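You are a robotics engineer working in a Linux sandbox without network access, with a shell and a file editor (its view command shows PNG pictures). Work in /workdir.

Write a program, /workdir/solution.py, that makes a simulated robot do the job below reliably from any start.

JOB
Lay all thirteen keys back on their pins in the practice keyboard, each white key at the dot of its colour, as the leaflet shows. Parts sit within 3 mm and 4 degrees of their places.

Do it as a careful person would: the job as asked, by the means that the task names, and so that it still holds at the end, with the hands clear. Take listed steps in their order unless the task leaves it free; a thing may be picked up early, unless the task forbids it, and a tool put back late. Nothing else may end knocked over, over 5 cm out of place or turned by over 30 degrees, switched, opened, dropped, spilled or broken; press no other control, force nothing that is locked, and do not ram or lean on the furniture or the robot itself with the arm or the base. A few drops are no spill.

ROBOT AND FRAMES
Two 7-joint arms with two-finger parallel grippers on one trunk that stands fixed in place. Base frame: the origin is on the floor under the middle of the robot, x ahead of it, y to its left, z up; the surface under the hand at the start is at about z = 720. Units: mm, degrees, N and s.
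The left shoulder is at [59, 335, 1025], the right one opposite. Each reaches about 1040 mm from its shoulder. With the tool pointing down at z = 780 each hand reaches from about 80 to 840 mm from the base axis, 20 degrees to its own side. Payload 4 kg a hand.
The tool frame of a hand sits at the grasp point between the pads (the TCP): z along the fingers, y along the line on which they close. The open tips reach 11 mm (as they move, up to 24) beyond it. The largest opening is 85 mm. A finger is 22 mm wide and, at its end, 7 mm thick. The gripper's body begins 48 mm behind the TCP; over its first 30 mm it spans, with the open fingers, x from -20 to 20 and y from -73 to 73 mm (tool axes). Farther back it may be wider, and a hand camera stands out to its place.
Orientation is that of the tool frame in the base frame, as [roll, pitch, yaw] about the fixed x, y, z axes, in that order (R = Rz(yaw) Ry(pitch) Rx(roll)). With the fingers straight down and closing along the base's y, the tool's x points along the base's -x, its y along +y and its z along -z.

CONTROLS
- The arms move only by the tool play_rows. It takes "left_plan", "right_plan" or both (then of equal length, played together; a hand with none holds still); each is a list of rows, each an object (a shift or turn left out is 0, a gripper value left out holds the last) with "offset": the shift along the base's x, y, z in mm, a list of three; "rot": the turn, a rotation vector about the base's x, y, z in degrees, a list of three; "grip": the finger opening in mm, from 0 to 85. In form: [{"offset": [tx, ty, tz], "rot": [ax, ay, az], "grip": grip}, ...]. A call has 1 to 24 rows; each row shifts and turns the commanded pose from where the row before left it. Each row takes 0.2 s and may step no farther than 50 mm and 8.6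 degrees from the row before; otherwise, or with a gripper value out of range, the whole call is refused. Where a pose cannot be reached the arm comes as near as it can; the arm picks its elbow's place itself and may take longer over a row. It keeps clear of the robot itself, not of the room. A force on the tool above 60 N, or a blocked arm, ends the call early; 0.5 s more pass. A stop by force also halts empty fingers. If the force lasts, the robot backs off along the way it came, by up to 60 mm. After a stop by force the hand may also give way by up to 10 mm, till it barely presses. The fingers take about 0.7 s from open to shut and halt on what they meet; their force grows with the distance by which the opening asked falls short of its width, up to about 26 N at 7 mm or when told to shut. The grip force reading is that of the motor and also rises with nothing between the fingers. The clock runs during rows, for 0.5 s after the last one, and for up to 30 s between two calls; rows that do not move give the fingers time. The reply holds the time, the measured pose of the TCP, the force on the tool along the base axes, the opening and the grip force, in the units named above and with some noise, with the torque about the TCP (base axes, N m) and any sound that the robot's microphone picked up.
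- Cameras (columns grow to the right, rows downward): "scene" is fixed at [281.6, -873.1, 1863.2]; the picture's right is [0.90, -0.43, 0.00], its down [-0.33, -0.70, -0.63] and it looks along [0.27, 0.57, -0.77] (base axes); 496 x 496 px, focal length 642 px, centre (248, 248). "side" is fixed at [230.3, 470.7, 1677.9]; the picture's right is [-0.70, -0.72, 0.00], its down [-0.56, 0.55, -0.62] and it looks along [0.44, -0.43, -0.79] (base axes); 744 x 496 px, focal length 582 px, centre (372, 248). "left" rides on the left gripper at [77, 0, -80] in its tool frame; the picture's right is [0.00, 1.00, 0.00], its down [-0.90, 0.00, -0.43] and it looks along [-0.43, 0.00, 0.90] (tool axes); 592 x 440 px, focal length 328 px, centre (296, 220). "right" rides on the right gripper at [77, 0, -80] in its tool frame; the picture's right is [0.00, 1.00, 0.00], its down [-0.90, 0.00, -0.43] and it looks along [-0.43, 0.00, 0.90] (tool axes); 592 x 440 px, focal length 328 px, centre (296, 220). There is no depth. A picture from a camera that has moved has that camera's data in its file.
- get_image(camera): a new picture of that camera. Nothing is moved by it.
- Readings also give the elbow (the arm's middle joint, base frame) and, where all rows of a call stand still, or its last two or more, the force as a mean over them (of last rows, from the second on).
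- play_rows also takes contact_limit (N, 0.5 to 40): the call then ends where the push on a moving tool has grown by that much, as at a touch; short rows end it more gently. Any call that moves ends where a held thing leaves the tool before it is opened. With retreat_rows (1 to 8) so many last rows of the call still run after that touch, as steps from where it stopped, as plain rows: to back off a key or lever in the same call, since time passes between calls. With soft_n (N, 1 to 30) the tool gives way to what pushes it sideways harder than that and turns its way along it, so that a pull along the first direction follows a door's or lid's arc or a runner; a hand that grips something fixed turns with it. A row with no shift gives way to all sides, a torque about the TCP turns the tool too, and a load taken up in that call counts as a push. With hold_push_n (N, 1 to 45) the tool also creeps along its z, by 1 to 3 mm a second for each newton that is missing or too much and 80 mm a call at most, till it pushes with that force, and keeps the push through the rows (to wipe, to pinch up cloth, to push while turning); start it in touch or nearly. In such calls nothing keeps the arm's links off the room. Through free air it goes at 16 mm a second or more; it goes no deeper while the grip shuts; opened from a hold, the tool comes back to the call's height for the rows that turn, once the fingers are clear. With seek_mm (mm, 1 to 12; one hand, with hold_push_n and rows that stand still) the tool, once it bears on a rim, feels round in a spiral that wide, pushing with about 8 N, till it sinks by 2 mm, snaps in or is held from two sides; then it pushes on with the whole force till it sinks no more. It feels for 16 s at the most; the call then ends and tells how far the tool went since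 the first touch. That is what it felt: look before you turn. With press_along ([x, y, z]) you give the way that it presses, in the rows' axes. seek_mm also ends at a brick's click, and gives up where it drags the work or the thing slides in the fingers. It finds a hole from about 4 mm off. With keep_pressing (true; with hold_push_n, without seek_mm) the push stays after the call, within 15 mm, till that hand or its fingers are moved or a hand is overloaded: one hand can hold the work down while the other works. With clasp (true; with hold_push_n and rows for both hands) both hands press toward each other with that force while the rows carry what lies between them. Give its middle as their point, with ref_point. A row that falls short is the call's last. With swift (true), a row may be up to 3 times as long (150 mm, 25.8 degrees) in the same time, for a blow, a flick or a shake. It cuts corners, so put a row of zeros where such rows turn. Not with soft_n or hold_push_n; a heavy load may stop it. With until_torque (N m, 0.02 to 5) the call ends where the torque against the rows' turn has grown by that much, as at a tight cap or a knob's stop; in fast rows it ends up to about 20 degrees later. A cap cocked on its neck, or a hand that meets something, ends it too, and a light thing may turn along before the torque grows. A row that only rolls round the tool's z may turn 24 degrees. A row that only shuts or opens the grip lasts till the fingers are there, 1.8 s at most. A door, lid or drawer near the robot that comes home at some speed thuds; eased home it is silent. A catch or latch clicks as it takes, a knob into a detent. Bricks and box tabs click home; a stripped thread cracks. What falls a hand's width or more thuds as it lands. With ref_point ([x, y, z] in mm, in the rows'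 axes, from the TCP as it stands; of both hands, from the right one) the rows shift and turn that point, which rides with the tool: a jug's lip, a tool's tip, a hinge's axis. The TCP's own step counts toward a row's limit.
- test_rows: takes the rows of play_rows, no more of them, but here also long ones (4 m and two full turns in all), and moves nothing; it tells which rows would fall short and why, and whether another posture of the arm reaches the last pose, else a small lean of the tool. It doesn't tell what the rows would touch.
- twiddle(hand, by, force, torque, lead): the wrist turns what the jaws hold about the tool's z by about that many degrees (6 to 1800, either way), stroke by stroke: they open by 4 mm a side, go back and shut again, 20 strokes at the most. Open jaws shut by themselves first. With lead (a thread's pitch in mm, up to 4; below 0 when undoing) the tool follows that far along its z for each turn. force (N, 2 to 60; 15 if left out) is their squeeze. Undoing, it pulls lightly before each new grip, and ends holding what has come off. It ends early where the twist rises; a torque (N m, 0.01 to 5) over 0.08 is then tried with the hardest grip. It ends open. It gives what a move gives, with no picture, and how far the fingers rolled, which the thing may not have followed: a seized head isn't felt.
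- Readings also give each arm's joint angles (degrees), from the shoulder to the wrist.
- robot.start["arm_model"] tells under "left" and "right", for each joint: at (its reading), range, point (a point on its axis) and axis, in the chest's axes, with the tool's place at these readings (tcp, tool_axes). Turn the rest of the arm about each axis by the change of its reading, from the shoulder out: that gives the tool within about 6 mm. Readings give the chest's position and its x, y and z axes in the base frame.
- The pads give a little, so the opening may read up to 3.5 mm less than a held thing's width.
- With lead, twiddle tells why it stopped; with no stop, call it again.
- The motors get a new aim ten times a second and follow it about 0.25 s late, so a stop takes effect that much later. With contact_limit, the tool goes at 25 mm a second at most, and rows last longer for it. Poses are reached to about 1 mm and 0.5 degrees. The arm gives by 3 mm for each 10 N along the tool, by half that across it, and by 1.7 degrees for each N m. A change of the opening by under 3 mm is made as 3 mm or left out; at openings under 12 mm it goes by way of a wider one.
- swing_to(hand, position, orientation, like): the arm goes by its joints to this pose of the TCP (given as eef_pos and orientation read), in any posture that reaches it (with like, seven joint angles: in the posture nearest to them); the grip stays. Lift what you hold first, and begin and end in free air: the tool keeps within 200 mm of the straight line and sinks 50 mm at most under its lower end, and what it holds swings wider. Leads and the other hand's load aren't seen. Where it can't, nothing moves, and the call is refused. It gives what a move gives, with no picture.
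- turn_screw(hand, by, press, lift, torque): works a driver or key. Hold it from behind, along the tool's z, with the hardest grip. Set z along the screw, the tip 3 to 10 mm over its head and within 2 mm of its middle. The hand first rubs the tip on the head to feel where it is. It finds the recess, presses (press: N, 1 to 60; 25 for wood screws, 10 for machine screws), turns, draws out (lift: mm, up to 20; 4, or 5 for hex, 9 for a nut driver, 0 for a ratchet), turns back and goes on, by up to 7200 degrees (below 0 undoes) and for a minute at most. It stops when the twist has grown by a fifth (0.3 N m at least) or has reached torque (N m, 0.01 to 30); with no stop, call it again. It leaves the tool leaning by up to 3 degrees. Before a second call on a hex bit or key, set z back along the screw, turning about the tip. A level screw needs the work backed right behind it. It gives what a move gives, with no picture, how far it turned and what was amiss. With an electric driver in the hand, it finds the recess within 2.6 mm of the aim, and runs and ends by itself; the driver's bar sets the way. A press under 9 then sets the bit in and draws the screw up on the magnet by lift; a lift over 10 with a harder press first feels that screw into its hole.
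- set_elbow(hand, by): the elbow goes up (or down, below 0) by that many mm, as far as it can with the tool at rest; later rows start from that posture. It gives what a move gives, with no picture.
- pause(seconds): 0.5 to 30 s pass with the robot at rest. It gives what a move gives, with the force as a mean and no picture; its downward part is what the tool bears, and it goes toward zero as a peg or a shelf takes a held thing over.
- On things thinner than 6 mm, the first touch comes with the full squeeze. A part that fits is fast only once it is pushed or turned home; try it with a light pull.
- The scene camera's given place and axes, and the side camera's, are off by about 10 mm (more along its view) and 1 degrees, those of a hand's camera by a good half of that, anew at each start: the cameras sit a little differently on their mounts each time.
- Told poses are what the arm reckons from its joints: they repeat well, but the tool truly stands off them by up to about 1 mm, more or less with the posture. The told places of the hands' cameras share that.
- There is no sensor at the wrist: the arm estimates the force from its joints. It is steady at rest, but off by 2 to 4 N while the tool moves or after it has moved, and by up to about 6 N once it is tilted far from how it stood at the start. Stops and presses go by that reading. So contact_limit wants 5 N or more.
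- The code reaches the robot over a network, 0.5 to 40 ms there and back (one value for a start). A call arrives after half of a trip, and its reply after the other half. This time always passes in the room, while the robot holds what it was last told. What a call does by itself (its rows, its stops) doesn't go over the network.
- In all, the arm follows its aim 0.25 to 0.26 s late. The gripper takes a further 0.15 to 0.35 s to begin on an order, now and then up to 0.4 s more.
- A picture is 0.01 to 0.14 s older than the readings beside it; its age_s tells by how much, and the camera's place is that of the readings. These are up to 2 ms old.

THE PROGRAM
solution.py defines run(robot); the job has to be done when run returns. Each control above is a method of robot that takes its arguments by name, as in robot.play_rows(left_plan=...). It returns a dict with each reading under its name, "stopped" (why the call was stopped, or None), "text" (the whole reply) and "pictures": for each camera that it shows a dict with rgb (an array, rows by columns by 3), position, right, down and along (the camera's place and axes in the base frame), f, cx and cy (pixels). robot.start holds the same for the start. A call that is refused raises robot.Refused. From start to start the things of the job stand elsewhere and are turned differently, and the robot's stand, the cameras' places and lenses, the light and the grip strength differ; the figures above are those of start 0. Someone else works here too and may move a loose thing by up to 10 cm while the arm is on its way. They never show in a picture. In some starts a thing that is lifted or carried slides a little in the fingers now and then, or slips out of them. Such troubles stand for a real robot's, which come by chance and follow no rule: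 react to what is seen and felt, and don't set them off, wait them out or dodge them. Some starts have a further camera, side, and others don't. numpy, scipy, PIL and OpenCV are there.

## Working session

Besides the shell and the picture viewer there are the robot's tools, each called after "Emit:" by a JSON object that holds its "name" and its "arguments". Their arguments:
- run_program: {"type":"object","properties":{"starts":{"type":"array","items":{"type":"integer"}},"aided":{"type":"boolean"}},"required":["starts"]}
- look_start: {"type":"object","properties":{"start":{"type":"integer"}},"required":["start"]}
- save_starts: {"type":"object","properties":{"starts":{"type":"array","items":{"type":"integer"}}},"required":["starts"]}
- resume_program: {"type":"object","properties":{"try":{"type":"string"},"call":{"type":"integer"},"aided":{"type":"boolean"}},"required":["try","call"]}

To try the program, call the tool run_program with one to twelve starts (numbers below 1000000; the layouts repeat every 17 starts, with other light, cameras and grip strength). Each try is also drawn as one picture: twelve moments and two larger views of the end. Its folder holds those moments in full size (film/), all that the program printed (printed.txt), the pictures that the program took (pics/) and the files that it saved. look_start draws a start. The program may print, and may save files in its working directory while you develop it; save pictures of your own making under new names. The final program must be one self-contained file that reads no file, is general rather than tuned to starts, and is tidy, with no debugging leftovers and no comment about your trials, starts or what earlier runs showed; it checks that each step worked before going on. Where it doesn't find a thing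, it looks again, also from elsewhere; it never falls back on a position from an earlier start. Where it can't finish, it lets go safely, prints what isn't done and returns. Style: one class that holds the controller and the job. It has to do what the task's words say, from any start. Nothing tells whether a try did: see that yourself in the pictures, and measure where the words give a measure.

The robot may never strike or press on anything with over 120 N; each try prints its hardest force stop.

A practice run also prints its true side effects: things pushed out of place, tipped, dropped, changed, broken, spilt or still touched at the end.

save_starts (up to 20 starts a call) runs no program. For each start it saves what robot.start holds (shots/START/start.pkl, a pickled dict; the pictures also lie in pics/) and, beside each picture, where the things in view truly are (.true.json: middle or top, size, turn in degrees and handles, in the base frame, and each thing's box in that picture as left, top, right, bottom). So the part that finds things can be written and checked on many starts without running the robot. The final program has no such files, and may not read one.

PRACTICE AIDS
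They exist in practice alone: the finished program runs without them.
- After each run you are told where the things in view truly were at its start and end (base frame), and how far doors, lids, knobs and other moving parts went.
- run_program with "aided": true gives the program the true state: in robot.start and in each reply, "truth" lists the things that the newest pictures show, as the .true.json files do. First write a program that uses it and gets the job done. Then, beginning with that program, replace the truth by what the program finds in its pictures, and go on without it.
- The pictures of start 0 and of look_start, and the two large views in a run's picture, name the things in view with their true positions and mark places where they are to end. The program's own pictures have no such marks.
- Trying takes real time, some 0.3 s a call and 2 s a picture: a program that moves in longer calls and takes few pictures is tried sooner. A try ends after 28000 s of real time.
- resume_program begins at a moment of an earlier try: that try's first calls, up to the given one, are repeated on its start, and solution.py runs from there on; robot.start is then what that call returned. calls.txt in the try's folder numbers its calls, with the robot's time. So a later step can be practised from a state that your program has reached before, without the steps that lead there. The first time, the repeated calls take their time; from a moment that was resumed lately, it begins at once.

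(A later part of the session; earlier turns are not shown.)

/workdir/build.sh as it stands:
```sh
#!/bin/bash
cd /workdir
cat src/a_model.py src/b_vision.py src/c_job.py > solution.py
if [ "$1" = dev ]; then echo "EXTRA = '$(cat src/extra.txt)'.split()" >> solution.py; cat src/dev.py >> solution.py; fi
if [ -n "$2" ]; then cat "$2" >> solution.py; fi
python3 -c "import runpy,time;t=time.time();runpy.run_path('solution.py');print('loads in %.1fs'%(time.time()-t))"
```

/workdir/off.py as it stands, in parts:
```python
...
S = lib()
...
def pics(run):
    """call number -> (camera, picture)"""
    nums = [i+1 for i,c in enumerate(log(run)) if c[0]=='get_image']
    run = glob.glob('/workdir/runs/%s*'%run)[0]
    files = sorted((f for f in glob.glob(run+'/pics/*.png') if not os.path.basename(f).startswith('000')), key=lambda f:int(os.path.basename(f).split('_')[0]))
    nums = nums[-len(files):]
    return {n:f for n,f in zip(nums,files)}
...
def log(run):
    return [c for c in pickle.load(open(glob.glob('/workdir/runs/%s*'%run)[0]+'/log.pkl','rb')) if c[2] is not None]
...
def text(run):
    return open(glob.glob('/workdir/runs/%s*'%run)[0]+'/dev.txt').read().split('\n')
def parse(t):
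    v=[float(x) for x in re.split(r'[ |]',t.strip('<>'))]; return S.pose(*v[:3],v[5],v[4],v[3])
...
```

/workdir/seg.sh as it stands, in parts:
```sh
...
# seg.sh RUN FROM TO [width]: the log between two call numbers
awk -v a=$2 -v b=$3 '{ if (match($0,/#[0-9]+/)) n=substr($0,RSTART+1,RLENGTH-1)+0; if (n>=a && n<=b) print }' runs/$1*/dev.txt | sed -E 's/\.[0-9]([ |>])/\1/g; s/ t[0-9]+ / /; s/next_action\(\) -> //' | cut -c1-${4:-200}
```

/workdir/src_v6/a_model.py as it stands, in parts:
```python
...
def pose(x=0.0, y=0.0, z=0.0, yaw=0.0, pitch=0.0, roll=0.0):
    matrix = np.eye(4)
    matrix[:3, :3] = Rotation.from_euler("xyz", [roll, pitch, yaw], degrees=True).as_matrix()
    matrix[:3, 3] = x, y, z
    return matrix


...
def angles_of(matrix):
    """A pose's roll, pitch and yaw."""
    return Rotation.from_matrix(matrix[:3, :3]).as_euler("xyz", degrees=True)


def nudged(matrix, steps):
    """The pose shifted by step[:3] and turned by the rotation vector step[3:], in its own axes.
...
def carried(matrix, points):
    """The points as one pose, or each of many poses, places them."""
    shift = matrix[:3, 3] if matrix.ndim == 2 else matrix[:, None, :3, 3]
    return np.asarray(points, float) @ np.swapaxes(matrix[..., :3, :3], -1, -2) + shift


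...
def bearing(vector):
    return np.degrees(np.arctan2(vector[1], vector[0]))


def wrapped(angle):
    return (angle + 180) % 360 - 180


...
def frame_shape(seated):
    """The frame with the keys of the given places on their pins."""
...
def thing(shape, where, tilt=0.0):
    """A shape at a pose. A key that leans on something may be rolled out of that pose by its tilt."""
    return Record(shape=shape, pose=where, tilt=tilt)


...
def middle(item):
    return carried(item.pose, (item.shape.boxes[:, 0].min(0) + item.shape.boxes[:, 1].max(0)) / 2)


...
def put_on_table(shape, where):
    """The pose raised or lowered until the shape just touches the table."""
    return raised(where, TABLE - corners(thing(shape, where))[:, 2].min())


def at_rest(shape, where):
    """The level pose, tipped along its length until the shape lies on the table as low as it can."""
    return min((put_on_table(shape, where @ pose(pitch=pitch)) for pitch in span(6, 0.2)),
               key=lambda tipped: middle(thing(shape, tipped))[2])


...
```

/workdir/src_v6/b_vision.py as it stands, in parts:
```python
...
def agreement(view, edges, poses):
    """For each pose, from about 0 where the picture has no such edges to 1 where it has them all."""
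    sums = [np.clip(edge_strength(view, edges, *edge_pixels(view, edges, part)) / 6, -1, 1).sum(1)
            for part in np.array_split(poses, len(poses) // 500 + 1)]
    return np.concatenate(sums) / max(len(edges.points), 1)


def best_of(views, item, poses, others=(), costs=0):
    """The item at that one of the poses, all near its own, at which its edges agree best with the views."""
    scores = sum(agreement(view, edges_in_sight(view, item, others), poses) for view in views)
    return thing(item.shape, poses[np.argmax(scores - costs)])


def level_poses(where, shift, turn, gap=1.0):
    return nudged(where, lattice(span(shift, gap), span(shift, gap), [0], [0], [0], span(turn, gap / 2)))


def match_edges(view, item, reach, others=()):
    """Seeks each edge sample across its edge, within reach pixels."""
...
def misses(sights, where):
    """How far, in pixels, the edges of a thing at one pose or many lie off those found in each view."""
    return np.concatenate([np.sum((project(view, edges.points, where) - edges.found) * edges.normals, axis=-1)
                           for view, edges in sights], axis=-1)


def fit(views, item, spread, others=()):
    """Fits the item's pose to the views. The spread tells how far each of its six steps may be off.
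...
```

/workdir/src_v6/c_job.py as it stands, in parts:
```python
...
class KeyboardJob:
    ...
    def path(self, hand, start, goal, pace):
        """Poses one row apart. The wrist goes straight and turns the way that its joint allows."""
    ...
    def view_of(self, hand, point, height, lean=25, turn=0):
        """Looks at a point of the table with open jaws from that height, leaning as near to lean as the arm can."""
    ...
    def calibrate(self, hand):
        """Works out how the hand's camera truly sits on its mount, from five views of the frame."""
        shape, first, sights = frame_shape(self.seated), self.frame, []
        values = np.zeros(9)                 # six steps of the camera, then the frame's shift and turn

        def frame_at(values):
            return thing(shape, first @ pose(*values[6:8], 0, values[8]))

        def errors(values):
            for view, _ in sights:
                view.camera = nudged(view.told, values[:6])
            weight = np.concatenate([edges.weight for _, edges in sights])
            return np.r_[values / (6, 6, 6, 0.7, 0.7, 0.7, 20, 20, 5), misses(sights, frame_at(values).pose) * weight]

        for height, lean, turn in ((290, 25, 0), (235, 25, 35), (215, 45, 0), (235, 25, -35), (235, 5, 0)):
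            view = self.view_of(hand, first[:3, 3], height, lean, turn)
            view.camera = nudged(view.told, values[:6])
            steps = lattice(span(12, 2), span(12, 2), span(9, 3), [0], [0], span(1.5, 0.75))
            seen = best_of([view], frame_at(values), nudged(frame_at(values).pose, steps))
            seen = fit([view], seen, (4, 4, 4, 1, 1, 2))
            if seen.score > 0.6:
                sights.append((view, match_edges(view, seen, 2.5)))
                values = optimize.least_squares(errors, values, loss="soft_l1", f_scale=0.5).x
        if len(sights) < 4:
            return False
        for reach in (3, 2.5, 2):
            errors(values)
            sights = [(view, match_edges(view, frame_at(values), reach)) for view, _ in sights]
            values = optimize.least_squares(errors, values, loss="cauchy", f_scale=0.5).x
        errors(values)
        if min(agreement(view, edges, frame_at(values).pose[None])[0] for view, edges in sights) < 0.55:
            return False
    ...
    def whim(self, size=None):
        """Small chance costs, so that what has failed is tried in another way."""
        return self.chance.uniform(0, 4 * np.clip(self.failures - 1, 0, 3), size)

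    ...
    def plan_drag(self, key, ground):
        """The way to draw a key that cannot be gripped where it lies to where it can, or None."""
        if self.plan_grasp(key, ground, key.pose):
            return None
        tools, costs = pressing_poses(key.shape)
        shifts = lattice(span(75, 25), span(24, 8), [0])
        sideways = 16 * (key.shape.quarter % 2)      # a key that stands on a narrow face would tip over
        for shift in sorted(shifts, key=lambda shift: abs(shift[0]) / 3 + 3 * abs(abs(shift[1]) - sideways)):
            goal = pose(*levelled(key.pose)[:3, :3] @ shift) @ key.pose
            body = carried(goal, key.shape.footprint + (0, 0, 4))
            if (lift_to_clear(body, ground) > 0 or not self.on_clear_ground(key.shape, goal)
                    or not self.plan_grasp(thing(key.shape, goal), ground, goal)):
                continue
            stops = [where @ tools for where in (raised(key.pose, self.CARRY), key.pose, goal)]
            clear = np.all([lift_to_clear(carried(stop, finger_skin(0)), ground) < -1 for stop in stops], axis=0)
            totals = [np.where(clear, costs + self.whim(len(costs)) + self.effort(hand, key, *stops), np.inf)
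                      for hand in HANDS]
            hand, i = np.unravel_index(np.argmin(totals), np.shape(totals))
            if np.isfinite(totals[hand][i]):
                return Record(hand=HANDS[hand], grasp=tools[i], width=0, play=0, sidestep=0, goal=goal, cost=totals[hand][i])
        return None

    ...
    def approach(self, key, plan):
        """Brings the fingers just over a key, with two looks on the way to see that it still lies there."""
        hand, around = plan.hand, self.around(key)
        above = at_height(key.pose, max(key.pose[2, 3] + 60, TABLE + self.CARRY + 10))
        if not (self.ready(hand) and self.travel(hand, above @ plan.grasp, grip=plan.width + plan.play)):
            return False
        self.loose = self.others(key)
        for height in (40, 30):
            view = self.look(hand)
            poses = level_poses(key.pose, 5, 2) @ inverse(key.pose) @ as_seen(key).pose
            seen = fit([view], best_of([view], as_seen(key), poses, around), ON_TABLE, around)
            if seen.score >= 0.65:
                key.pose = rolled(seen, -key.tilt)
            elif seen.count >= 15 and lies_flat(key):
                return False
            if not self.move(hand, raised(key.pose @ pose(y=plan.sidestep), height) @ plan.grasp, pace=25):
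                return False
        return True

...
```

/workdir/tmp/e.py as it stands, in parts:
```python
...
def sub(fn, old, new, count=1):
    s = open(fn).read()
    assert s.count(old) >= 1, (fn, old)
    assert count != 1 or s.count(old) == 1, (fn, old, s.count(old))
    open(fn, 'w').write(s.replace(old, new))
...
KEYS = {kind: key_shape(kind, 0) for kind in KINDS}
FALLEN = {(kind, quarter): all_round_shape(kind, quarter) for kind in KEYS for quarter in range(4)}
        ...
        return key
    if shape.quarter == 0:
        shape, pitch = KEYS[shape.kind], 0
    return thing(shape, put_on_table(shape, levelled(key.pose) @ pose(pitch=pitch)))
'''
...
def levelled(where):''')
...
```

View /workdir/tmp/m.png

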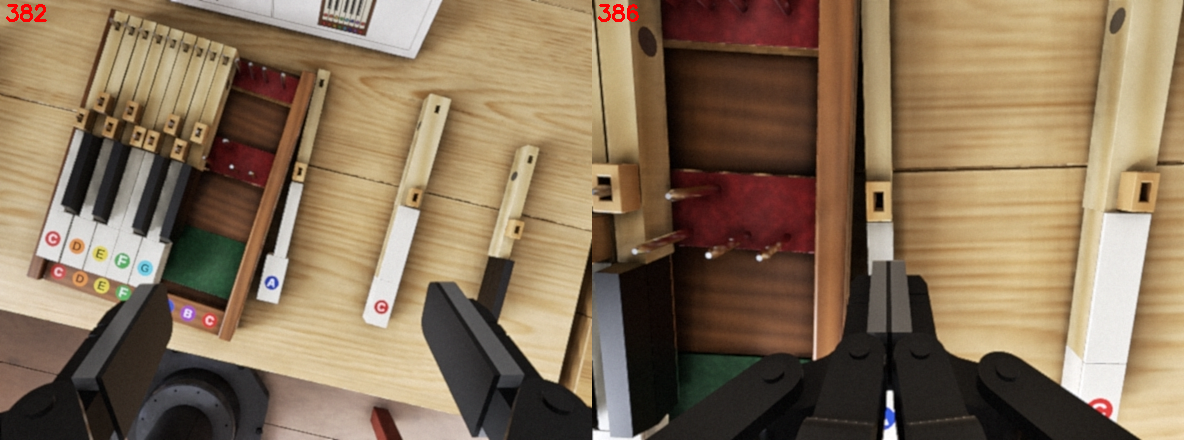

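```bash
cd /workdir && cat tmp/ed1.py; cat > tmp/t43.py <<'E'
import sys; sys.path.insert(0,'/workdir')
from off import *
from scipy import optimize
def solve(V,first,x0,prior):
    shape=S.frame_shape(()); values=np.r_[x0,0,0,0]; sights=[]
    fa=lambda v:S.thing(shape,first@S.pose(*v[6:8],0,v[8]))
    def errors(values):
        for view,_ in sights: view.camera=S.nudged(view.told,values[:6])
        w=np.concatenate([e.weight for _,e in sights])
        return np.r_[values/prior,S.misses(sights,fa(values).pose)*w]
    for v in V:
        v.camera=S.nudged(v.told,values[:6]); seen=S.best_of([v],fa(values),S.level_poses(first,6,2)); seen=S.fit([v],seen,(4,4,4,1,1,2))
        if seen.score>.6: sights.append((v,S.match_edges(v,seen,2.5)))
    values=optimize.least_squares(errors,values,loss='soft_l1',f_scale=.5).x
    for reach in (3,2.5,2):
        errors(values); sights=[(v,S.match_edges(v,fa(values),reach)) for v,_ in sights]
        values=optimize.least_squares(errors,values,loss='cauchy',f_scale=.5).x
    errors(values)
    return values,fa(values).pose,len(sights),min(S.agreement(v,e,fa(values).pose[None])[0] for v,e in sights)
E=[]
for run in sorted(glob.glob('runs/01[57]*')):
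    r=os.path.basename(run)
    for l in text(r):
        m=re.search(r'#(\d+) .*calibrate\((\w+)\) -> True \[(.*)\] (<.*>)',l)
        if m:
            n=int(m.group(1)); f=parse(m.group(4)); t=[t for t in log(r)[n-1][2]['truth'] if t['name']=='keyboard frame'][0]
            x0=np.array([*map(float,m.group(3).split())]); P=pics(r); ns=[k for k in sorted(P) if k<=n][-5:]
            nx=[k for k in sorted(P) if n<k<45 and P[k].endswith(m.group(2)+'.png')][:1]
            if not nx: continue
            V=[view(P[k],x0) for k in ns+nx]
            v,F,c,s=solve(V,f,x0,(6,6,6,.7,.7,.7,20,20,5))
            E.append((S.wrapped(S.bearing(f[:2,0])-90-t['yaw']),S.wrapped(S.bearing(F[:2,0])-90-t['yaw']),x0[5],v[5],*(F[:2,3]-t['centre'][:2]),c,s,*(v[:3]-x0[:3])))
E=np.array(E); print(len(E),E.mean(0),E.std(0),np.abs(E).max(0),E.min(0),sep='\n')
E
timeout 550 python3 tmp/t43.py
```

```text
import re
def sub(fn, old, new, count=1):
    s = open(fn).read()
    assert s.count(old) >= 1, (fn, old)
    assert count != 1 or s.count(old) == 1, (fn, old, s.count(old))
    open(fn, 'w').write(s.replace(old, new))
A, B, C = 'src/a_model.py', 'src/b_vision.py', 'src/c_job.py'
28
[-0.04 -0.03 -0.02 -0.04 -0.39 -0.02  6.    0.78  0.03  0.03  0.02]
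[0.52 0.27 0.56 0.36 0.52 0.54 0.   0.05 0.15 0.06 0.03]
[1.3  0.5  1.83 0.98 1.46 1.3  6.   0.88 0.35 0.17 0.08]
[-1.3  -0.5  -1.07 -0.62 -1.46 -0.74  6.    0.67 -0.31 -0.07 -0.06]
```

```bash
cd /workdir && cat tmp/ed1.py > tmp/e.py && cat >> tmp/e.py <<'E'
sub(C,'from five views of the frame','from seven views of the frame')
sub(C,'''        for height, lean, turn in ((290, 25, 0), (235, 25, 35), (215, 45, 0), (235, 25, -35), (235, 5, 0)):
            view = self.view_of(hand, first[:3, 3], height, lean, turn)
''','''        for aside, *stance in ((0, 290), (0, 235, 25, 35), (0, 215, 45), (0, 235, 25, -35), (0, 235, 5),
                               (-120, 310), (120, 310)):
            view = self.view_of(hand, carried(first, (0, aside, 0)), *stance)
''')
sub(C,'if len(sights) < 4:','if len(sights) < 6:')
sub(C,'''            if seen.score >= 0.65:
                key.pose''','''            if seen.score >= (0.5 if key.shape.quarter else 0.65):
                key.pose''')
sub(C,'''        sideways = 16 * (key.shape.quarter % 2)      # a key that stands on a narrow face would tip over
        for shift in sorted(shifts, key=lambda shift: abs(shift[0]) / 3 + 3 * abs(abs(shift[1]) - sideways)):
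''','''        if key.shape.quarter % 2 == 0:       # on a narrow face, a key that is drawn sideways only rocks
            shifts = shifts[4 * np.abs(shifts[:, 1]) < np.abs(shifts[:, 0])]
        for shift in sorted(shifts, key=lambda shift: abs(shift[0]) / 3 + abs(abs(shift[1]) - 16) + self.whim()):
''')
sub(A,'''    if shape.quarter == 0:
        shape, pitch = KEYS[shape.kind], 0
    return thing(shape, put_on_table(shape, levelled(key.pose) @ pose(pitch=pitch)))''','''    if shape.quarter == 2:           # on its button, it may rest on either end
        return thing(shape, put_on_table(shape, levelled(key.pose) @ pose(pitch=pitch)))
    return thing(shape if shape.quarter else KEYS[shape.kind], at_rest(shape, levelled(key.pose)))''')
E
python3 tmp/e.py; cat > tmp/t44.py <<'E'
import sys; sys.path.insert(0,'/workdir')
from off import *
for k in S.KEYS: print(k,[ (round(S.angles_of(p)[1],1), round(p[2,3]-720,1), round(S.middle(S.thing(S.FALLEN[k,q],p))[2]-720,1)) for q in range(4) for p in [S.at_rest(S.FALLEN[k,q],S.pose(0,0,720))]])
import collections
D=collections.defaultdict(list)
for run in sorted(glob.glob('runs/017*')):
    for l in text(os.path.basename(run)):
        m=re.search(r'fallen.*-> (.*?)/(\d)(<.*>).*merit (\S+)',l)
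        if m and float(m.group(4))>.55:
            p=parse(m.group(3)); D[m.group(1),m.group(2)].append((round(p[2,3]-720),*S.angles_of(p)[:2].round().astype(int).tolist()))
for k,v in D.items():
    if k[0]!='black': print(k,v)
E
python3 tmp/t44.py | sed 's/np.float64//g'
```

```text
low C [((0.0), (0.0), (14.0)), ((2.6), (5.3), (7.6)), ((-3.4), (10.5), (13.7)), ((0.0), (0.0), (11.1))]
black [((0.0), (0.0), (15.5)), ((0.0), (0.0), (6.0)), ((4.2), (10.6), (13.9)), ((0.0), (0.0), (6.0))]
D [((0.0), (0.0), (14.0)), ((1.4), (2.7), (9.5)), ((-3.4), (10.5), (13.7)), ((1.4), (2.7), (9.5))]
E [((0.0), (0.0), (14.0)), ((0.0), (0.0), (11.1)), ((-3.4), (10.5), (13.7)), ((2.6), (5.3), (7.6))]
F [((0.0), (0.0), (14.0)), ((2.8), (5.6), (7.4)), ((-3.4), (10.5), (13.7)), ((0.0), (0.0), (11.1))]
G [((0.0), (0.0), (14.0)), ((1.8), (3.9), (8.7)), ((-3.4), (10.5), (13.7)), ((1.0), (1.9), (10.0))]
A [((0.0), (0.0), (14.0)), ((1.0), (1.9), (10.0)), ((-3.4), (10.5), (13.7)), ((1.8), (3.9), (8.7))]
B [((0.0), (0.0), (14.0)), ((0.0), (0.0), (11.1)), ((-3.4), (10.5), (13.7)), ((2.8), (5.6), (7.4))]
high C [((0.0), (0.0), (14.0)), ((0.0), (0.0), (11.1)), ((-3.4), (10.5), (13.7)), ((0.0), (0.0), (11.1))]
('high C', '1') [(0, 0, 0)]
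('F', '1') [(58, -30, 2), (6, -1, 3), (6, -1, 3)]
('G', '0') [(57, -28, 1), (38, 6, -4)]
('E', '0') [(1, 1, 0)]
('D', '0') [(54, 36, -13)]
('low C', '3') [(5, 7, 0)]
('low C', '0') [(26, -2, -3)]
('G', '3') [(56, 31, 0), (2, 2, 1), (2, 2, 0)]
('E', '3') [(59, 34, -2), (6, 0, 3)]
```

```bash
cd /workdir && sed -i '$ s/.*/SEED, MOST, RATE, SPREAD, LIFT_RATE, ASIDE = 0, 7, 0.0, 170, 0.45, 8/' tmp/inject.py && ./build.sh dev tmp/inject.py && tail -1 solution.py; df -h . | tail -1
```

```text
loads in 0.4s
SEED, MOST, RATE, SPREAD, LIFT_RATE, ASIDE = 0, 7, 0.0, 170, 0.45, 8
/dev/vda        252G  3.7G   78G   5% /
```

Emit:
{"name": "run_program", "arguments": {"starts": [102,104,106,107,109,110,111,117], "aided": true}}

```text
start 102: the program ran to its end; ended at 1251 s after 612 calls; force stops 0; side effects: none; picture: runs/018_start102/film.png
truly, at the start (base frame, mm): keyboard frame middle [653.0, -43.0, 750.0], turned -96.0 degrees; white key middle [755.0, 334.0, 734.0], turned -92.0 degrees; black key middle [721.0, 146.0, 735.0], turned -94.0 degrees; white key middle [675.0, -375.0, 734.0], turned -94.0 degrees; black key middle [743.0, -276.0, 735.0], turned -95.0 degrees; white key middle [664.0, 99.0, 734.0], turned -96.0 degrees; white key middle [665.0, -467.0, 734.0], turned -104.0 degrees; black key middle [769.0, 470.0, 735.0], turned -122.0 degrees; white key middle [697.0, 256.0, 734.0], turned -94.0 degrees; black key middle [706.0, 298.0, 735.0], turned -95.0 degrees; white key middle [723.0, -224.0, 734.0], turned -96.0 degrees; black key middle [672.0, -409.0, 735.0], turned -95.0 degrees; white key middle [646.0, 200.0, 734.0], turned -90.0 degrees; white key middle [679.0, -315.0, 734.0], turned -92.0 degrees
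truly, at the end (base frame, mm): keyboard frame middle [653.0, -43.0, 750.0], turned -96.0 degrees; white key middle [672.0, 38.0, 760.0], turned -96.0 degrees; black key middle [690.0, -43.0, 761.0], turned -96.0 degrees; white key middle [671.0, 14.0, 760.0], turned -96.0 degrees; black key middle [687.0, -70.0, 761.0], turned -97.0 degrees; white key middle [668.0, -9.0, 760.0], turned -96.0 degrees; white key middle [666.0, -33.0, 760.0], turned -96.0 degrees; black key middle [697.0, 25.0, 761.0], turned -96.0 degrees; white key middle [663.0, -56.0, 760.0], turned -96.0 degrees; black key middle [694.0, -3.0, 761.0], turned -96.0 degrees; white key middle [661.0, -79.0, 760.0], turned -96.0 degrees; black key middle [684.0, -97.0, 761.0], turned -96.0 degrees; white key middle [658.0, -103.0, 760.0], turned -96.0 degrees; white key middle [656.0, -126.0, 760.0], turned -96.0 degrees; white dinghy middle [604.0, 540.0, 728.0], turned -95.0 degrees; steel ballast middle [611.0, 635.0, 735.0], turned -95.0 degrees
#44 t91 calibrate(left) -> False None <652.4 -43.2 720.0|0.0 0.0 -6.0>
All thirteen keys sit on their pins.
real 1615 s, cpu 324 s, sim 1251 s

start 104: the program ran to its end; ended at 636 s after 396 calls; force stops 0; side effects: none; picture: runs/018_start104/film.png
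truly, at the start (base frame, mm): keyboard frame middle [490.0, 522.0, 750.0], turned -48.0 degrees; white key middle [244.0, 868.0, 734.0], turned -40.0 degrees; black key middle [371.0, 695.0, 735.0], turned -48.0 degrees; white key middle [711.0, 310.0, 734.0], turned -41.0 degrees; black key middle [659.0, 401.0, 735.0], turned -42.0 degrees; white key middle [353.0, 600.0, 734.0], turned -43.0 degrees; white key middle [793.0, 267.0, 734.0], turned -49.0 degrees; black key middle [86.0, 911.0, 735.0], turned -62.0 degrees; white key middle [247.0, 709.0, 734.0], turned -44.0 degrees; black key middle [240.0, 781.0, 735.0], turned -40.0 degrees; white key middle [571.0, 379.0, 734.0], turned -45.0 degrees; black key middle [750.0, 291.0, 735.0], turned -44.0 degrees; white key middle [295.0, 683.0, 734.0], turned -47.0 degrees; white key middle [699.0, 379.0, 734.0], turned -40.0 degrees; white dinghy middle [-29.0, 837.0, 728.0], turned -44.0 degrees; small cask middle [80.0, 1023.0, 732.0], turned -44.0 degrees
truly, at the end (base frame, mm): keyboard frame middle [439.0, 480.0, 750.0], turned -47.0 degrees; white key middle [392.0, 548.0, 760.0], turned -47.0 degrees; black key middle [464.0, 507.0, 761.0], turned -47.0 degrees; white key middle [408.0, 531.0, 760.0], turned -47.0 degrees; black key middle [482.0, 488.0, 761.0], turned -48.0 degrees; white key middle [424.0, 514.0, 760.0], turned -48.0 degrees; white key middle [440.0, 497.0, 760.0], turned -47.0 degrees; black key middle [417.0, 558.0, 761.0], turned -48.0 degrees; white key middle [456.0, 479.0, 760.0], turned -47.0 degrees; black key middle [436.0, 538.0, 761.0], turned -48.0 degrees; white key middle [472.0, 462.0, 760.0], turned -48.0 degrees; black key middle [500.0, 468.0, 761.0], turned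 -47.0 degrees; white key middle [487.0, 444.0, 760.0], turned -48.0 degrees; white key middle [503.0, 427.0, 760.0], turned -47.0 degrees; white dinghy middle [-29.0, 837.0, 728.0], turned -44.0 degrees; steel ballast middle [-97.0, 903.0, 735.0], turned -44.0 degrees
#22 t41 calibrate(left) -> False None <487.5 529.0 720.0|0.0 0.0 41.8>
All thirteen keys sit on their pins.
real 799 s, cpu 44 s, sim 636 s

start 106: the program ran to its end; ended at 1258 s after 653 calls; force stops 0; side effects: none; picture: runs/018_start106/film.png
truly, at the start (base frame, mm): keyboard frame middle [492.0, -462.0, 750.0], turned -137.0 degrees; white key middle [793.0, -201.0, 734.0], turned -135.0 degrees; black key middle [644.0, -339.0, 735.0], turned -136.0 degrees; white key middle [277.0, -681.0, 734.0], turned -134.0 degrees; black key middle [363.0, -605.0, 735.0], turned -139.0 degrees; white key middle [613.0, -364.0, 734.0], turned -139.0 degrees; white key middle [237.0, -780.0, 734.0], turned -130.0 degrees; black key middle [833.0, -114.0, 735.0], turned -127.0 degrees; white key middle [727.0, -256.0, 734.0], turned -136.0 degrees; black key middle [768.0, -245.0, 735.0], turned -138.0 degrees; white key middle [365.0, -541.0, 734.0], turned -137.0 degrees; black key middle [267.0, -732.0, 735.0], turned -135.0 degrees; white key middle [651.0, -260.0, 734.0], turned -137.0 degrees; white key middle [351.0, -660.0, 734.0], turned -135.0 degrees; keyboard leaflet middle [729.0, -643.0, 853.0], turned -140.0 degrees
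truly, at the end (base frame, mm): keyboard frame middle [492.0, -462.0, 750.0], turned -137.0 degrees; white key middle [560.0, -414.0, 760.0], turned -138.0 degrees; black key middle [500.0, -505.0, 761.0], turned -137.0 degrees; white key middle [543.0, -430.0, 760.0], turned -138.0 degrees; black key middle [550.0, -459.0, 761.0], turned -137.0 degrees; white key middle [526.0, -447.0, 760.0], turned -137.0 degrees; white key middle [509.0, -462.0, 760.0], turned -138.0 degrees; black key middle [571.0, -439.0, 761.0], turned -138.0 degrees; white key middle [492.0, -478.0, 760.0], turned -138.0 degrees; black key middle [520.0, -486.0, 761.0], turned -138.0 degrees; white key middle [474.0, -494.0, 760.0], turned -138.0 degrees; black key middle [480.0, -523.0, 761.0], turned -137.0 degrees; white key middle [457.0, -510.0, 760.0], turned -138.0 degrees; white key middle [439.0, -526.0, 760.0], turned -137.0 degrees
#58 t137 relay(G/0<738.1 -264.9 720.0|-0.0 0.0 -45.6> s=1.00 n=115, plan(right c=11.5 tip=[-72.   0.   8.] 180
All thirteen keys sit on their pins.
real 1611 s, cpu 246 s, sim 1258 s

start 107: the program ran to its end; ended at 638 s after 396 calls; force stops 0; side effects: none; picture: runs/018_start107/film.png
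truly, at the start (base frame, mm): keyboard frame middle [563.0, -434.0, 750.0], turned -131.0 degrees; white key middle [785.0, -127.0, 734.0], turned -131.0 degrees; black key middle [664.0, -252.0, 735.0], turned -125.0 degrees; white key middle [374.0, -686.0, 734.0], turned -133.0 degrees; black key middle [409.0, -571.0, 735.0], turned -130.0 degrees; white key middle [629.0, -302.0, 734.0], turned -130.0 degrees; white key middle [275.0, -747.0, 734.0], turned -134.0 degrees; black key middle [902.0, -88.0, 735.0], turned -99.0 degrees; white key middle [700.0, -159.0, 734.0], turned -131.0 degrees; black key middle [775.0, -166.0, 735.0], turned -130.0 degrees; white key middle [420.0, -519.0, 734.0], turned -136.0 degrees; black key middle [295.0, -693.0, 735.0], turned -124.0 degrees; white key middle [714.0, -231.0, 734.0], turned -129.0 degrees; white key middle [383.0, -615.0, 734.0], turned -129.0 degrees; keyboard leaflet middle [781.0, -599.0, 853.0], turned -126.0 degrees
truly, at the end (base frame, mm): keyboard frame middle [563.0, -434.0, 750.0], turned -131.0 degrees; white key middle [626.0, -380.0, 760.0], turned -131.0 degrees; black key middle [593.0, -456.0, 761.0], turned -131.0 degrees; white key middle [610.0, -397.0, 760.0], turned -131.0 degrees; black key middle [576.0, -476.0, 761.0], turned -131.0 degrees; white key middle [595.0, -415.0, 760.0], turned -132.0 degrees; white key middle [580.0, -433.0, 760.0], turned -131.0 degrees; black key middle [638.0, -403.0, 761.0], turned -131.0 degrees; white key middle [564.0, -450.0, 760.0], turned -131.0 degrees; black key middle [620.0, -425.0, 761.0], turned -131.0 degrees; white key middle [548.0, -468.0, 760.0], turned -131.0 degrees; black key middle [558.0, -496.0, 761.0], turned -132.0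 degrees; white key middle [534.0, -486.0, 760.0], turned -131.0 degrees; white key middle [518.0, -504.0, 760.0], turned -131.0 degrees
#38 t83 take(low C/0<799.0 -131.0 720.0|-0.0 -0.0 -40.7> s=1.00 n=115, plan(right c=5.9 tip=[-16.   0.   8.] 1
All thirteen keys sit on their pins.
real 830 s, cpu 57 s, sim 638 s

start 109: the program ran to its end; ended at 1426 s after 593 calls; force stops 0; side effects: none; picture: runs/018_start109/film.png
truly, at the start (base frame, mm): keyboard frame middle [703.0, 1.0, 750.0], turned 88.0 degrees; white key middle [674.0, 398.0, 734.0], turned -84.0 degrees; black key middle [725.0, 225.0, 735.0], turned -87.0 degrees; white key middle [670.0, -296.0, 734.0], turned -83.0 degrees; black key middle [735.0, -198.0, 735.0], turned -86.0 degrees; white key middle [682.0, 154.0, 734.0], turned -87.0 degrees; white key middle [761.0, -409.0, 734.0], turned -80.0 degrees; black key middle [661.0, 455.0, 735.0], turned -92.0 degrees; white key middle [645.0, 304.0, 734.0], turned -88.0 degrees; black key middle [691.0, 352.0, 735.0], turned -92.0 degrees; white key middle [701.0, -151.0, 734.0], turned -87.0 degrees; black key middle [774.0, -349.0, 735.0], turned -86.0 degrees; white key middle [717.0, 263.0, 734.0], turned -87.0 degrees; white key middle [665.0, -239.0, 734.0], turned -88.0 degrees; white dinghy middle [547.0, 585.0, 728.0], turned -87.0 degrees
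truly, at the end (base frame, mm): keyboard frame middle [757.0, -21.0, 750.0], turned 88.0 degrees; white key middle [744.0, -103.0, 760.0], turned 88.0 degrees; black key middle [725.0, 225.0, 735.0], turned -87.0 degrees; white key middle [745.0, -79.0, 760.0], turned 88.0 degrees; black key middle [720.0, -65.0, 761.0], turned 88.0 degrees; white key middle [655.0, 149.0, 731.0], turned 70.0 degrees; white key middle [761.0, -409.0, 734.0], turned -80.0 degrees; black key middle [661.0, 455.0, 735.0], turned -92.0 degrees; white key middle [645.0, 304.0, 734.0], turned -88.0 degrees; black key middle [691.0, 352.0, 735.0], turned -92.0 degrees; white key middle [701.0, -151.0, 734.0], turned -87.0 degrees; black key middle [719.0, -93.0, 761.0], turned 88.0 degrees; white key middle [717.0, 263.0, 734.0], turned -87.0 degrees; white key middle [665.0, -239.0, 734.0], turned -88.0 degrees; white dinghy middle [547.0, 585.0, 728.0], turned -87.0 degrees; steel ballast middle [542.0, 680.0, 735.0], turned -87.0 degrees
#22 t46 calibrate(right) -> False None <695.9 6.7 720.0|0.0 0.0 178.1>
Not laid on their pins: E, F, F#, G, G#, A, A#, B, high C
real 1863 s, cpu 506 s, sim 1426 s

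start 110: the program ran to its end; ended at 837 s after 480 calls; force stops 0; side effects: none; picture: runs/018_start110/film.png
truly, at the start (base frame, mm): keyboard frame middle [543.0, -471.0, 750.0], turned -131.0 degrees; white key middle [805.0, -178.0, 734.0], turned -133.0 degrees; black key middle [616.0, -269.0, 735.0], turned -134.0 degrees; white key middle [341.0, -700.0, 734.0], turned -133.0 degrees; black key middle [388.0, -607.0, 735.0], turned -132.0 degrees; white key middle [643.0, -352.0, 734.0], turned -131.0 degrees; white key middle [266.0, -777.0, 734.0], turned -138.0 degrees; black key middle [785.0, -59.0, 735.0], turned -131.0 degrees; white key middle [705.0, -201.0, 734.0], turned -135.0 degrees; black key middle [779.0, -209.0, 735.0], turned -132.0 degrees; white key middle [401.0, -543.0, 734.0], turned -137.0 degrees; black key middle [342.0, -776.0, 735.0], turned -132.0 degrees; white key middle [705.0, -284.0, 734.0], turned -133.0 degrees; white key middle [359.0, -636.0, 734.0], turned -133.0 degrees; keyboard leaflet middle [758.0, -676.0, 853.0], turned -142.0 degrees
truly, at the end (base frame, mm): keyboard frame middle [543.0, -471.0, 750.0], turned -131.0 degrees; white key middle [607.0, -417.0, 760.0], turned -131.0 degrees; black key middle [601.0, -462.0, 761.0], turned -131.0 degrees; white key middle [591.0, -435.0, 760.0], turned -131.0 degrees; black key middle [538.0, -533.0, 761.0], turned -131.0 degrees; white key middle [575.0, -453.0, 760.0], turned -131.0 degrees; white key middle [560.0, -470.0, 760.0], turned -131.0 degrees; black key middle [619.0, -441.0, 761.0], turned -131.0 degrees; white key middle [544.0, -487.0, 760.0], turned -131.0 degrees; black key middle [555.0, -513.0, 761.0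], turned -131.0 degrees; white key middle [529.0, -506.0, 760.0], turned -131.0 degrees; black key middle [573.0, -493.0, 761.0], turned -132.0 degrees; white key middle [514.0, -523.0, 760.0], turned -131.0 degrees; white key middle [498.0, -541.0, 760.0], turned -131.0 degrees
#88 t160 take(D/0<350.9 -709.7 720.0|0.0 -0.0 -42.8> s=1.00 n=115, plan(right c=19.1 tip=[48.  0.  6.] 180.0 -
All thirteen keys sit on their pins.
real 1123 s, cpu 135 s, sim 837 s

start 111: the program ran to its end; ended at 933 s after 531 calls; force stops 0; side effects: none; picture: runs/018_start111/film.png
truly, at the start (base frame, mm): keyboard frame middle [676.0, -83.0, 750.0], turned -84.0 degrees; white key middle [644.0, 303.0, 734.0], turned -90.0 degrees; black key middle [708.0, 108.0, 735.0], turned -85.0 degrees; white key middle [751.0, -378.0, 734.0], turned -84.0 degrees; black key middle [706.0, -285.0, 735.0], turned -84.0 degrees; white key middle [671.0, 61.0, 734.0], turned -87.0 degrees; white key middle [672.0, -483.0, 734.0], turned -89.0 degrees; black key middle [748.0, 394.0, 735.0], turned -83.0 degrees; white key middle [654.0, 219.0, 734.0], turned -85.0 degrees; black key middle [684.0, 260.0, 735.0], turned -87.0 degrees; white key middle [697.0, -234.0, 734.0], turned -89.0 degrees; black key middle [697.0, -434.0, 735.0], turned -83.0 degrees; white key middle [659.0, 156.0, 734.0], turned -82.0 degrees; white key middle [688.0, -330.0, 734.0], turned -87.0 degrees
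truly, at the end (base frame, mm): keyboard frame middle [676.0, -83.0, 750.0], turned -84.0 degrees; white key middle [679.0, 0.0, 760.0], turned -84.0 degrees; black key middle [708.0, -35.0, 761.0], turned -84.0 degrees; white key middle [681.0, -23.0, 760.0], turned -85.0 degrees; black key middle [715.0, -103.0, 761.0], turned -84.0 degrees; white key middle [684.0, -47.0, 760.0], turned -84.0 degrees; white key middle [686.0, -70.0, 760.0], turned -85.0 degrees; black key middle [712.0, -75.0, 761.0], turned -85.0 degrees; white key middle [689.0, -93.0, 760.0], turned -84.0 degrees; black key middle [705.0, -7.0, 761.0], turned -84.0 degrees; white key middle [691.0, -117.0, 760.0], turned -84.0 degrees; black key middle [717.0, -130.0, 761.0], turned -84.0 degrees; white key middle [693.0, -140.0, 760.0], turned -84.0 degrees; white key middle [695.0, -163.0, 760.0], turned -84.0 degrees; white dinghy middle [533.0, 492.0, 728.0], turned -87.0 degrees; steel ballast middle [528.0, 587.0, 735.0], turned -87.0 degrees
#8 t22 frame_in(view8, <190.0 -300.0 720.0|0.0 0.0 114.0>) -> None s=0.09 n=157
All thirteen keys sit on their pins.
real 1170 s, cpu 128 s, sim 933 s

start 117: the program ran to its end; ended at 730 s after 429 calls; force stops 0; side effects: none; picture: runs/018_start117/film.png
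truly, at the start (base frame, mm): keyboard frame middle [511.0, -417.0, 750.0], turned -128.0 degrees; white key middle [805.0, -132.0, 734.0], turned -126.0 degrees; black key middle [684.0, -298.0, 735.0], turned -129.0 degrees; white key middle [348.0, -674.0, 734.0], turned -129.0 degrees; black key middle [425.0, -617.0, 735.0], turned -123.0 degrees; white key middle [632.0, -316.0, 734.0], turned -133.0 degrees; white key middle [364.0, -802.0, 734.0], turned -131.0 degrees; black key middle [890.0, -99.0, 735.0], turned -127.0 degrees; white key middle [737.0, -214.0, 734.0], turned -131.0 degrees; black key middle [750.0, -166.0, 735.0], turned -126.0 degrees; white key middle [452.0, -561.0, 734.0], turned -132.0 degrees; black key middle [326.0, -703.0, 735.0], turned -130.0 degrees; white key middle [704.0, -253.0, 734.0], turned -132.0 degrees; white key middle [385.0, -647.0, 734.0], turned -128.0 degrees
truly, at the end (base frame, mm): keyboard frame middle [511.0, -417.0, 750.0], turned -128.0 degrees; white key middle [570.0, -359.0, 760.0], turned -128.0 degrees; black key middle [567.0, -404.0, 761.0], turned -128.0 degrees; white key middle [557.0, -378.0, 760.0], turned -128.0 degrees; black key middle [542.0, -437.0, 761.0], turned -128.0 degrees; white key middle [541.0, -396.0, 760.0], turned -128.0 degrees; white key middle [528.0, -415.0, 760.0], turned -128.0 degrees; black key middle [585.0, -383.0, 761.0], turned -128.0 degrees; white key middle [513.0, -434.0, 760.0], turned -128.0 degrees; black key middle [509.0, -479.0, 761.0], turned -128.0 degrees; white key middle [498.0, -451.0, 760.0], turned -128.0 degrees; black key middle [525.0, -458.0, 761.0], turned -128.0 degrees; white key middle [484.0, -471.0, 760.0], turned -128.0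 degrees; white key middle [470.0, -489.0, 760.0], turned -128.0 degrees
#347 t590 relay(black/3<770.2 -154.7 720.0|-0.0 -0.0 -38.1>, plan(right c=10.1 tip=[25.  0.  6.] 180.0 -20.0 0
All thirteen keys sit on their pins.
real 944 s, cpu 89 s, sim 730 s
```

```bash
cd /workdir; python3 seq.py 018; grep -h "calibrate(" runs/018*/dev.txt | cut -c1-150; grep -E "relay\(|roll\(|INJECT|swing.*False|travel|REFUSED|STOP.*(limit|block)" runs/018_start109/dev.txt | sed -E 's/\.[0-9]([ |>])/\1/g; s/ t[0-9]+ / /' | cut -c1-170
```

```text
018_start102 s4 |74:lowC |86:lowC L3 |159:k drag0 relay0 |197:k |209:k |221:k L1 |252:E drag1 drag1-276 drag1 roll1-300 roll1-310 roll1-320 roll1-330 roll1-340 roll1-350 roll1-360 roll1-370 s4 roll1 relay0 L9 .
018_start104 s4 |57:lowC |69:lowC L1 |100:k L2 |150:k L1 |181:E |196:E |208:E drag0 L9 .
018_start106 s3 |38:lowC relay0 relay3 roll3 L3 |160:k |176:k L1 relay0 L2 |265:k relay1 roll1 L2 relay1 roll1-379 roll1-399 roll1 L2 roll3 |495:k roll3 |524:k roll3 |554:k relay3 roll3 L3 .
018_start107 s4 lay-38 L2 |91:D L1 |122:k |134:k L1 |165:E L3 |234:G |246:G |266:G L1 SLIP L5 .
018_start109 s4 relay0 |92:lowC |104:lowC relay0 L4 relay0 |234:E |246:E relay1 roll1-277 roll1-289 roll1-301 roll1-313 roll1-325 roll1-337 roll1-349 roll1-361 s8 roll1-425 roll1-437 roll1-449 roll1-461 roll1-473 s8 roll1-537 roll1-549 roll1-561 roll1-573 roll1-585 .
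018_start110 s4 L1 |63:k L1 lay-88 L1 |122:k L3 |195:k |207:k L2 relay3 roll3 |294:k |306:k L1 |337:A L1 drag1-365 drag1 relay1 roll1 L3 .
018_start111 s3 L1 |77:k L3 relay0 |168:E L2 |219:k |235:k relay3 roll3 |286:k roll1 |315:k roll1 L2 relay3 roll3 |417:k L2 roll1 L3 .
018_start117 s12 L2 |100:D |112:D L1 |146:k |162:k |174:k L1 |205:E L1 |236:F L5 relay3 roll3-365 L3 .
#22 t47 calibrate(right) -> True [  0.3   -5.13 -11.6   -0.11   0.19   0.39] <652.4 -43.2 720.0|0.0 0.0 -6.0>
#44 t91 calibrate(left) -> False None <652.4 -43.2 720.0|0.0 0.0 -6.0>
#60 t115 calibrate(left) -> True [-0.46 -0.39 13.01  0.28  0.43  0.01] <653.3 -42.7 720.0|0.0 0.0 -5.9>
#22 t41 calibrate(left) -> False None <487.5 529.0 720.0|0.0 0.0 41.8>
#38 t66 calibrate(left) -> True [ 3.89 -0.21 -1.16 -0.03  0.68 -0.21] <439.1 479.3 720.0|0.0 0.0 42.7>
#22 t43 calibrate(right) -> True [ 0.22  4.92  6.3   0.49 -0.09  0.27] <491.7 -461.4 720.0|0.0 0.0 -47.5>
#22 t44 calibrate(right) -> True [ 0.91 -1.72  3.8   0.04 -0.2  -0.29] <563.1 -432.6 720.0|0.0 0.0 -41.1>
#22 t46 calibrate(right) -> False None <695.9 6.7 720.0|0.0 0.0 178.1>
#41 t76 calibrate(right) -> True [ 6.24 -1.29  1.65  0.47  0.28 -0.09] <758.1 -21.4 720.0|0.0 0.0 178.0>
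#60 t114 calibrate(left) -> True [ 3.42  6.15 -7.11 -0.65 -0.07 -0.78] <758.1 -19.7 720.0|0.0 0.0 178.2>
#22 t44 calibrate(right) -> True [ -9.12   2.75 -12.77   0.18   0.45   0.  ] <543.0 -471.3 720.0|0.0 0.0 -41.4>
#24 t50 calibrate(right) -> True [ 6.8  -4.87 -3.14  0.55  0.29 -0.21] <675.4 -82.9 720.0|0.0 0.0 5.7>
#46 t96 calibrate(left) -> True [-0.57  2.12  7.05 -0.04  0.35 -0.5 ] <675.9 -82.3 720.0|0.0 0.0 5.8>
#22 t43 calibrate(right) -> True [ 0.98 -2.31  6.38  0.3   0.19  0.2 ] <510.4 -416.5 720.0|0.0 0.0 -37.9>
#79 relay(low C/0<687 404 720|-0 0 6> s=1.00 n=115, plan(left c=7 tip=[20.  0.  5.] 180 -10 0>)) -> True 
#92 INJECT lift of low C at <93 -417 47|-13 -5 0> seated 0
#104 INJECT lift of low C at <97 -429 62|-26 2 -1> seated 0
#120 relay(low C/0<674 421 720|-0 0 173> s=1.00 n=115, plan(left c=10 tip=[-48.   0.   6.] 180 -15 180>)) -> True 
#221 relay(E/0<696 151 720|-0 0 3> s=1.00 n=111, plan(left c=7 tip=[24.  0.  4.] 180 -5 0>)) -> True 
#234 INJECT lift of E at <65 -169 57|20 -1 -3> seated 4
#246 INJECT lift of E at <66 -175 78|-29 -0 -1> seated 4
#266 relay(E/1<695 175 720|-0 0 177>, plan(left c=10 tip=[29. -0.  5.] 180 -15 180>)) -> True 
#277 roll(E/1<640 145 720|-0 -0 178>, plan(left c=22 tip=[  0. -19.   5.] 180 20 -90>)) -> False 
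#289 roll(E/1<640 145 720|-0 0 178>, plan(left c=22 tip=[  0. -19.   5.] 180 20 -90>)) -> False 
#301 roll(E/1<640 145 720|-0 -0 178>, plan(left c=24 tip=[  0. -19.   5.] 180 20 -90>)) -> False 
#313 roll(E/1<640 145 720|-0 -0 178>, plan(left c=23 tip=[  0. -19.   5.] 180 20 -90>)) -> False 
#325 roll(E/1<640 145 720|-0 -0 178>, plan(left c=22 tip=[  0. -19.   5.] 180 20 -90>)) -> False 
#337 roll(E/1<640 145 720|-0 -0 178>, plan(left c=28 tip=[  0. -19.   5.] 180 20 -90>)) -> False 
#349 roll(E/1<640 145 720|-0 0 178>, plan(left c=24 tip=[  0. -19.   5.] 180 20 -90>)) -> False 
#361 roll(E/1<640 145 720|-0 -0 178>, plan(left c=22 tip=[  0. -19.   5.] 180 20 -90>)) -> False 
#425 roll(E/1<640 145 720|-0 -0 178>, plan(left c=22 tip=[  0. -19.   5.] 180 20 -90>)) -> False 
#437 roll(E/1<640 145 720|-0 -0 178>, plan(left c=25 tip=[  0. -19.   5.] 180 20 -90>)) -> False 
#449 roll(E/1<640 145 720|-0 -0 178>, plan(left c=22 tip=[  0. -19.   5.] 180 20 -90>)) -> False 
#461 roll(E/1<640 145 720|-0 -0 178>, plan(left c=22 tip=[  0. -19.   5.] 180 20 -90>)) -> False 
#473 roll(E/1<640 145 720|-0 0 178>, plan(left c=24 tip=[  0. -19.   5.] 180 20 -90>)) -> False 
#537 roll(E/1<640 145 720|-0 -0 178>, plan(left c=25 tip=[  0. -19.   5.] 180 20 -90>)) -> False 
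#549 roll(E/1<640 145 720|-0 0 178>, plan(left c=22 tip=[  0. -19.   5.] 180 20 -90>)) -> False 
#561 roll(E/1<640 145 720|-0 -0 178>, plan(left c=22 tip=[  0. -19.   5.] 180 20 -90>)) -> False 
#573 roll(E/1<640 145 720|-0 0 178>, plan(left c=23 tip=[  0. -19.   5.] 180 20 -90>)) -> False 
#585 roll(E/1<641 145 720|-0 -0 178>, plan(left c=26 tip=[  0. -19.   5.] 180 20 -90>)) -> False 
```

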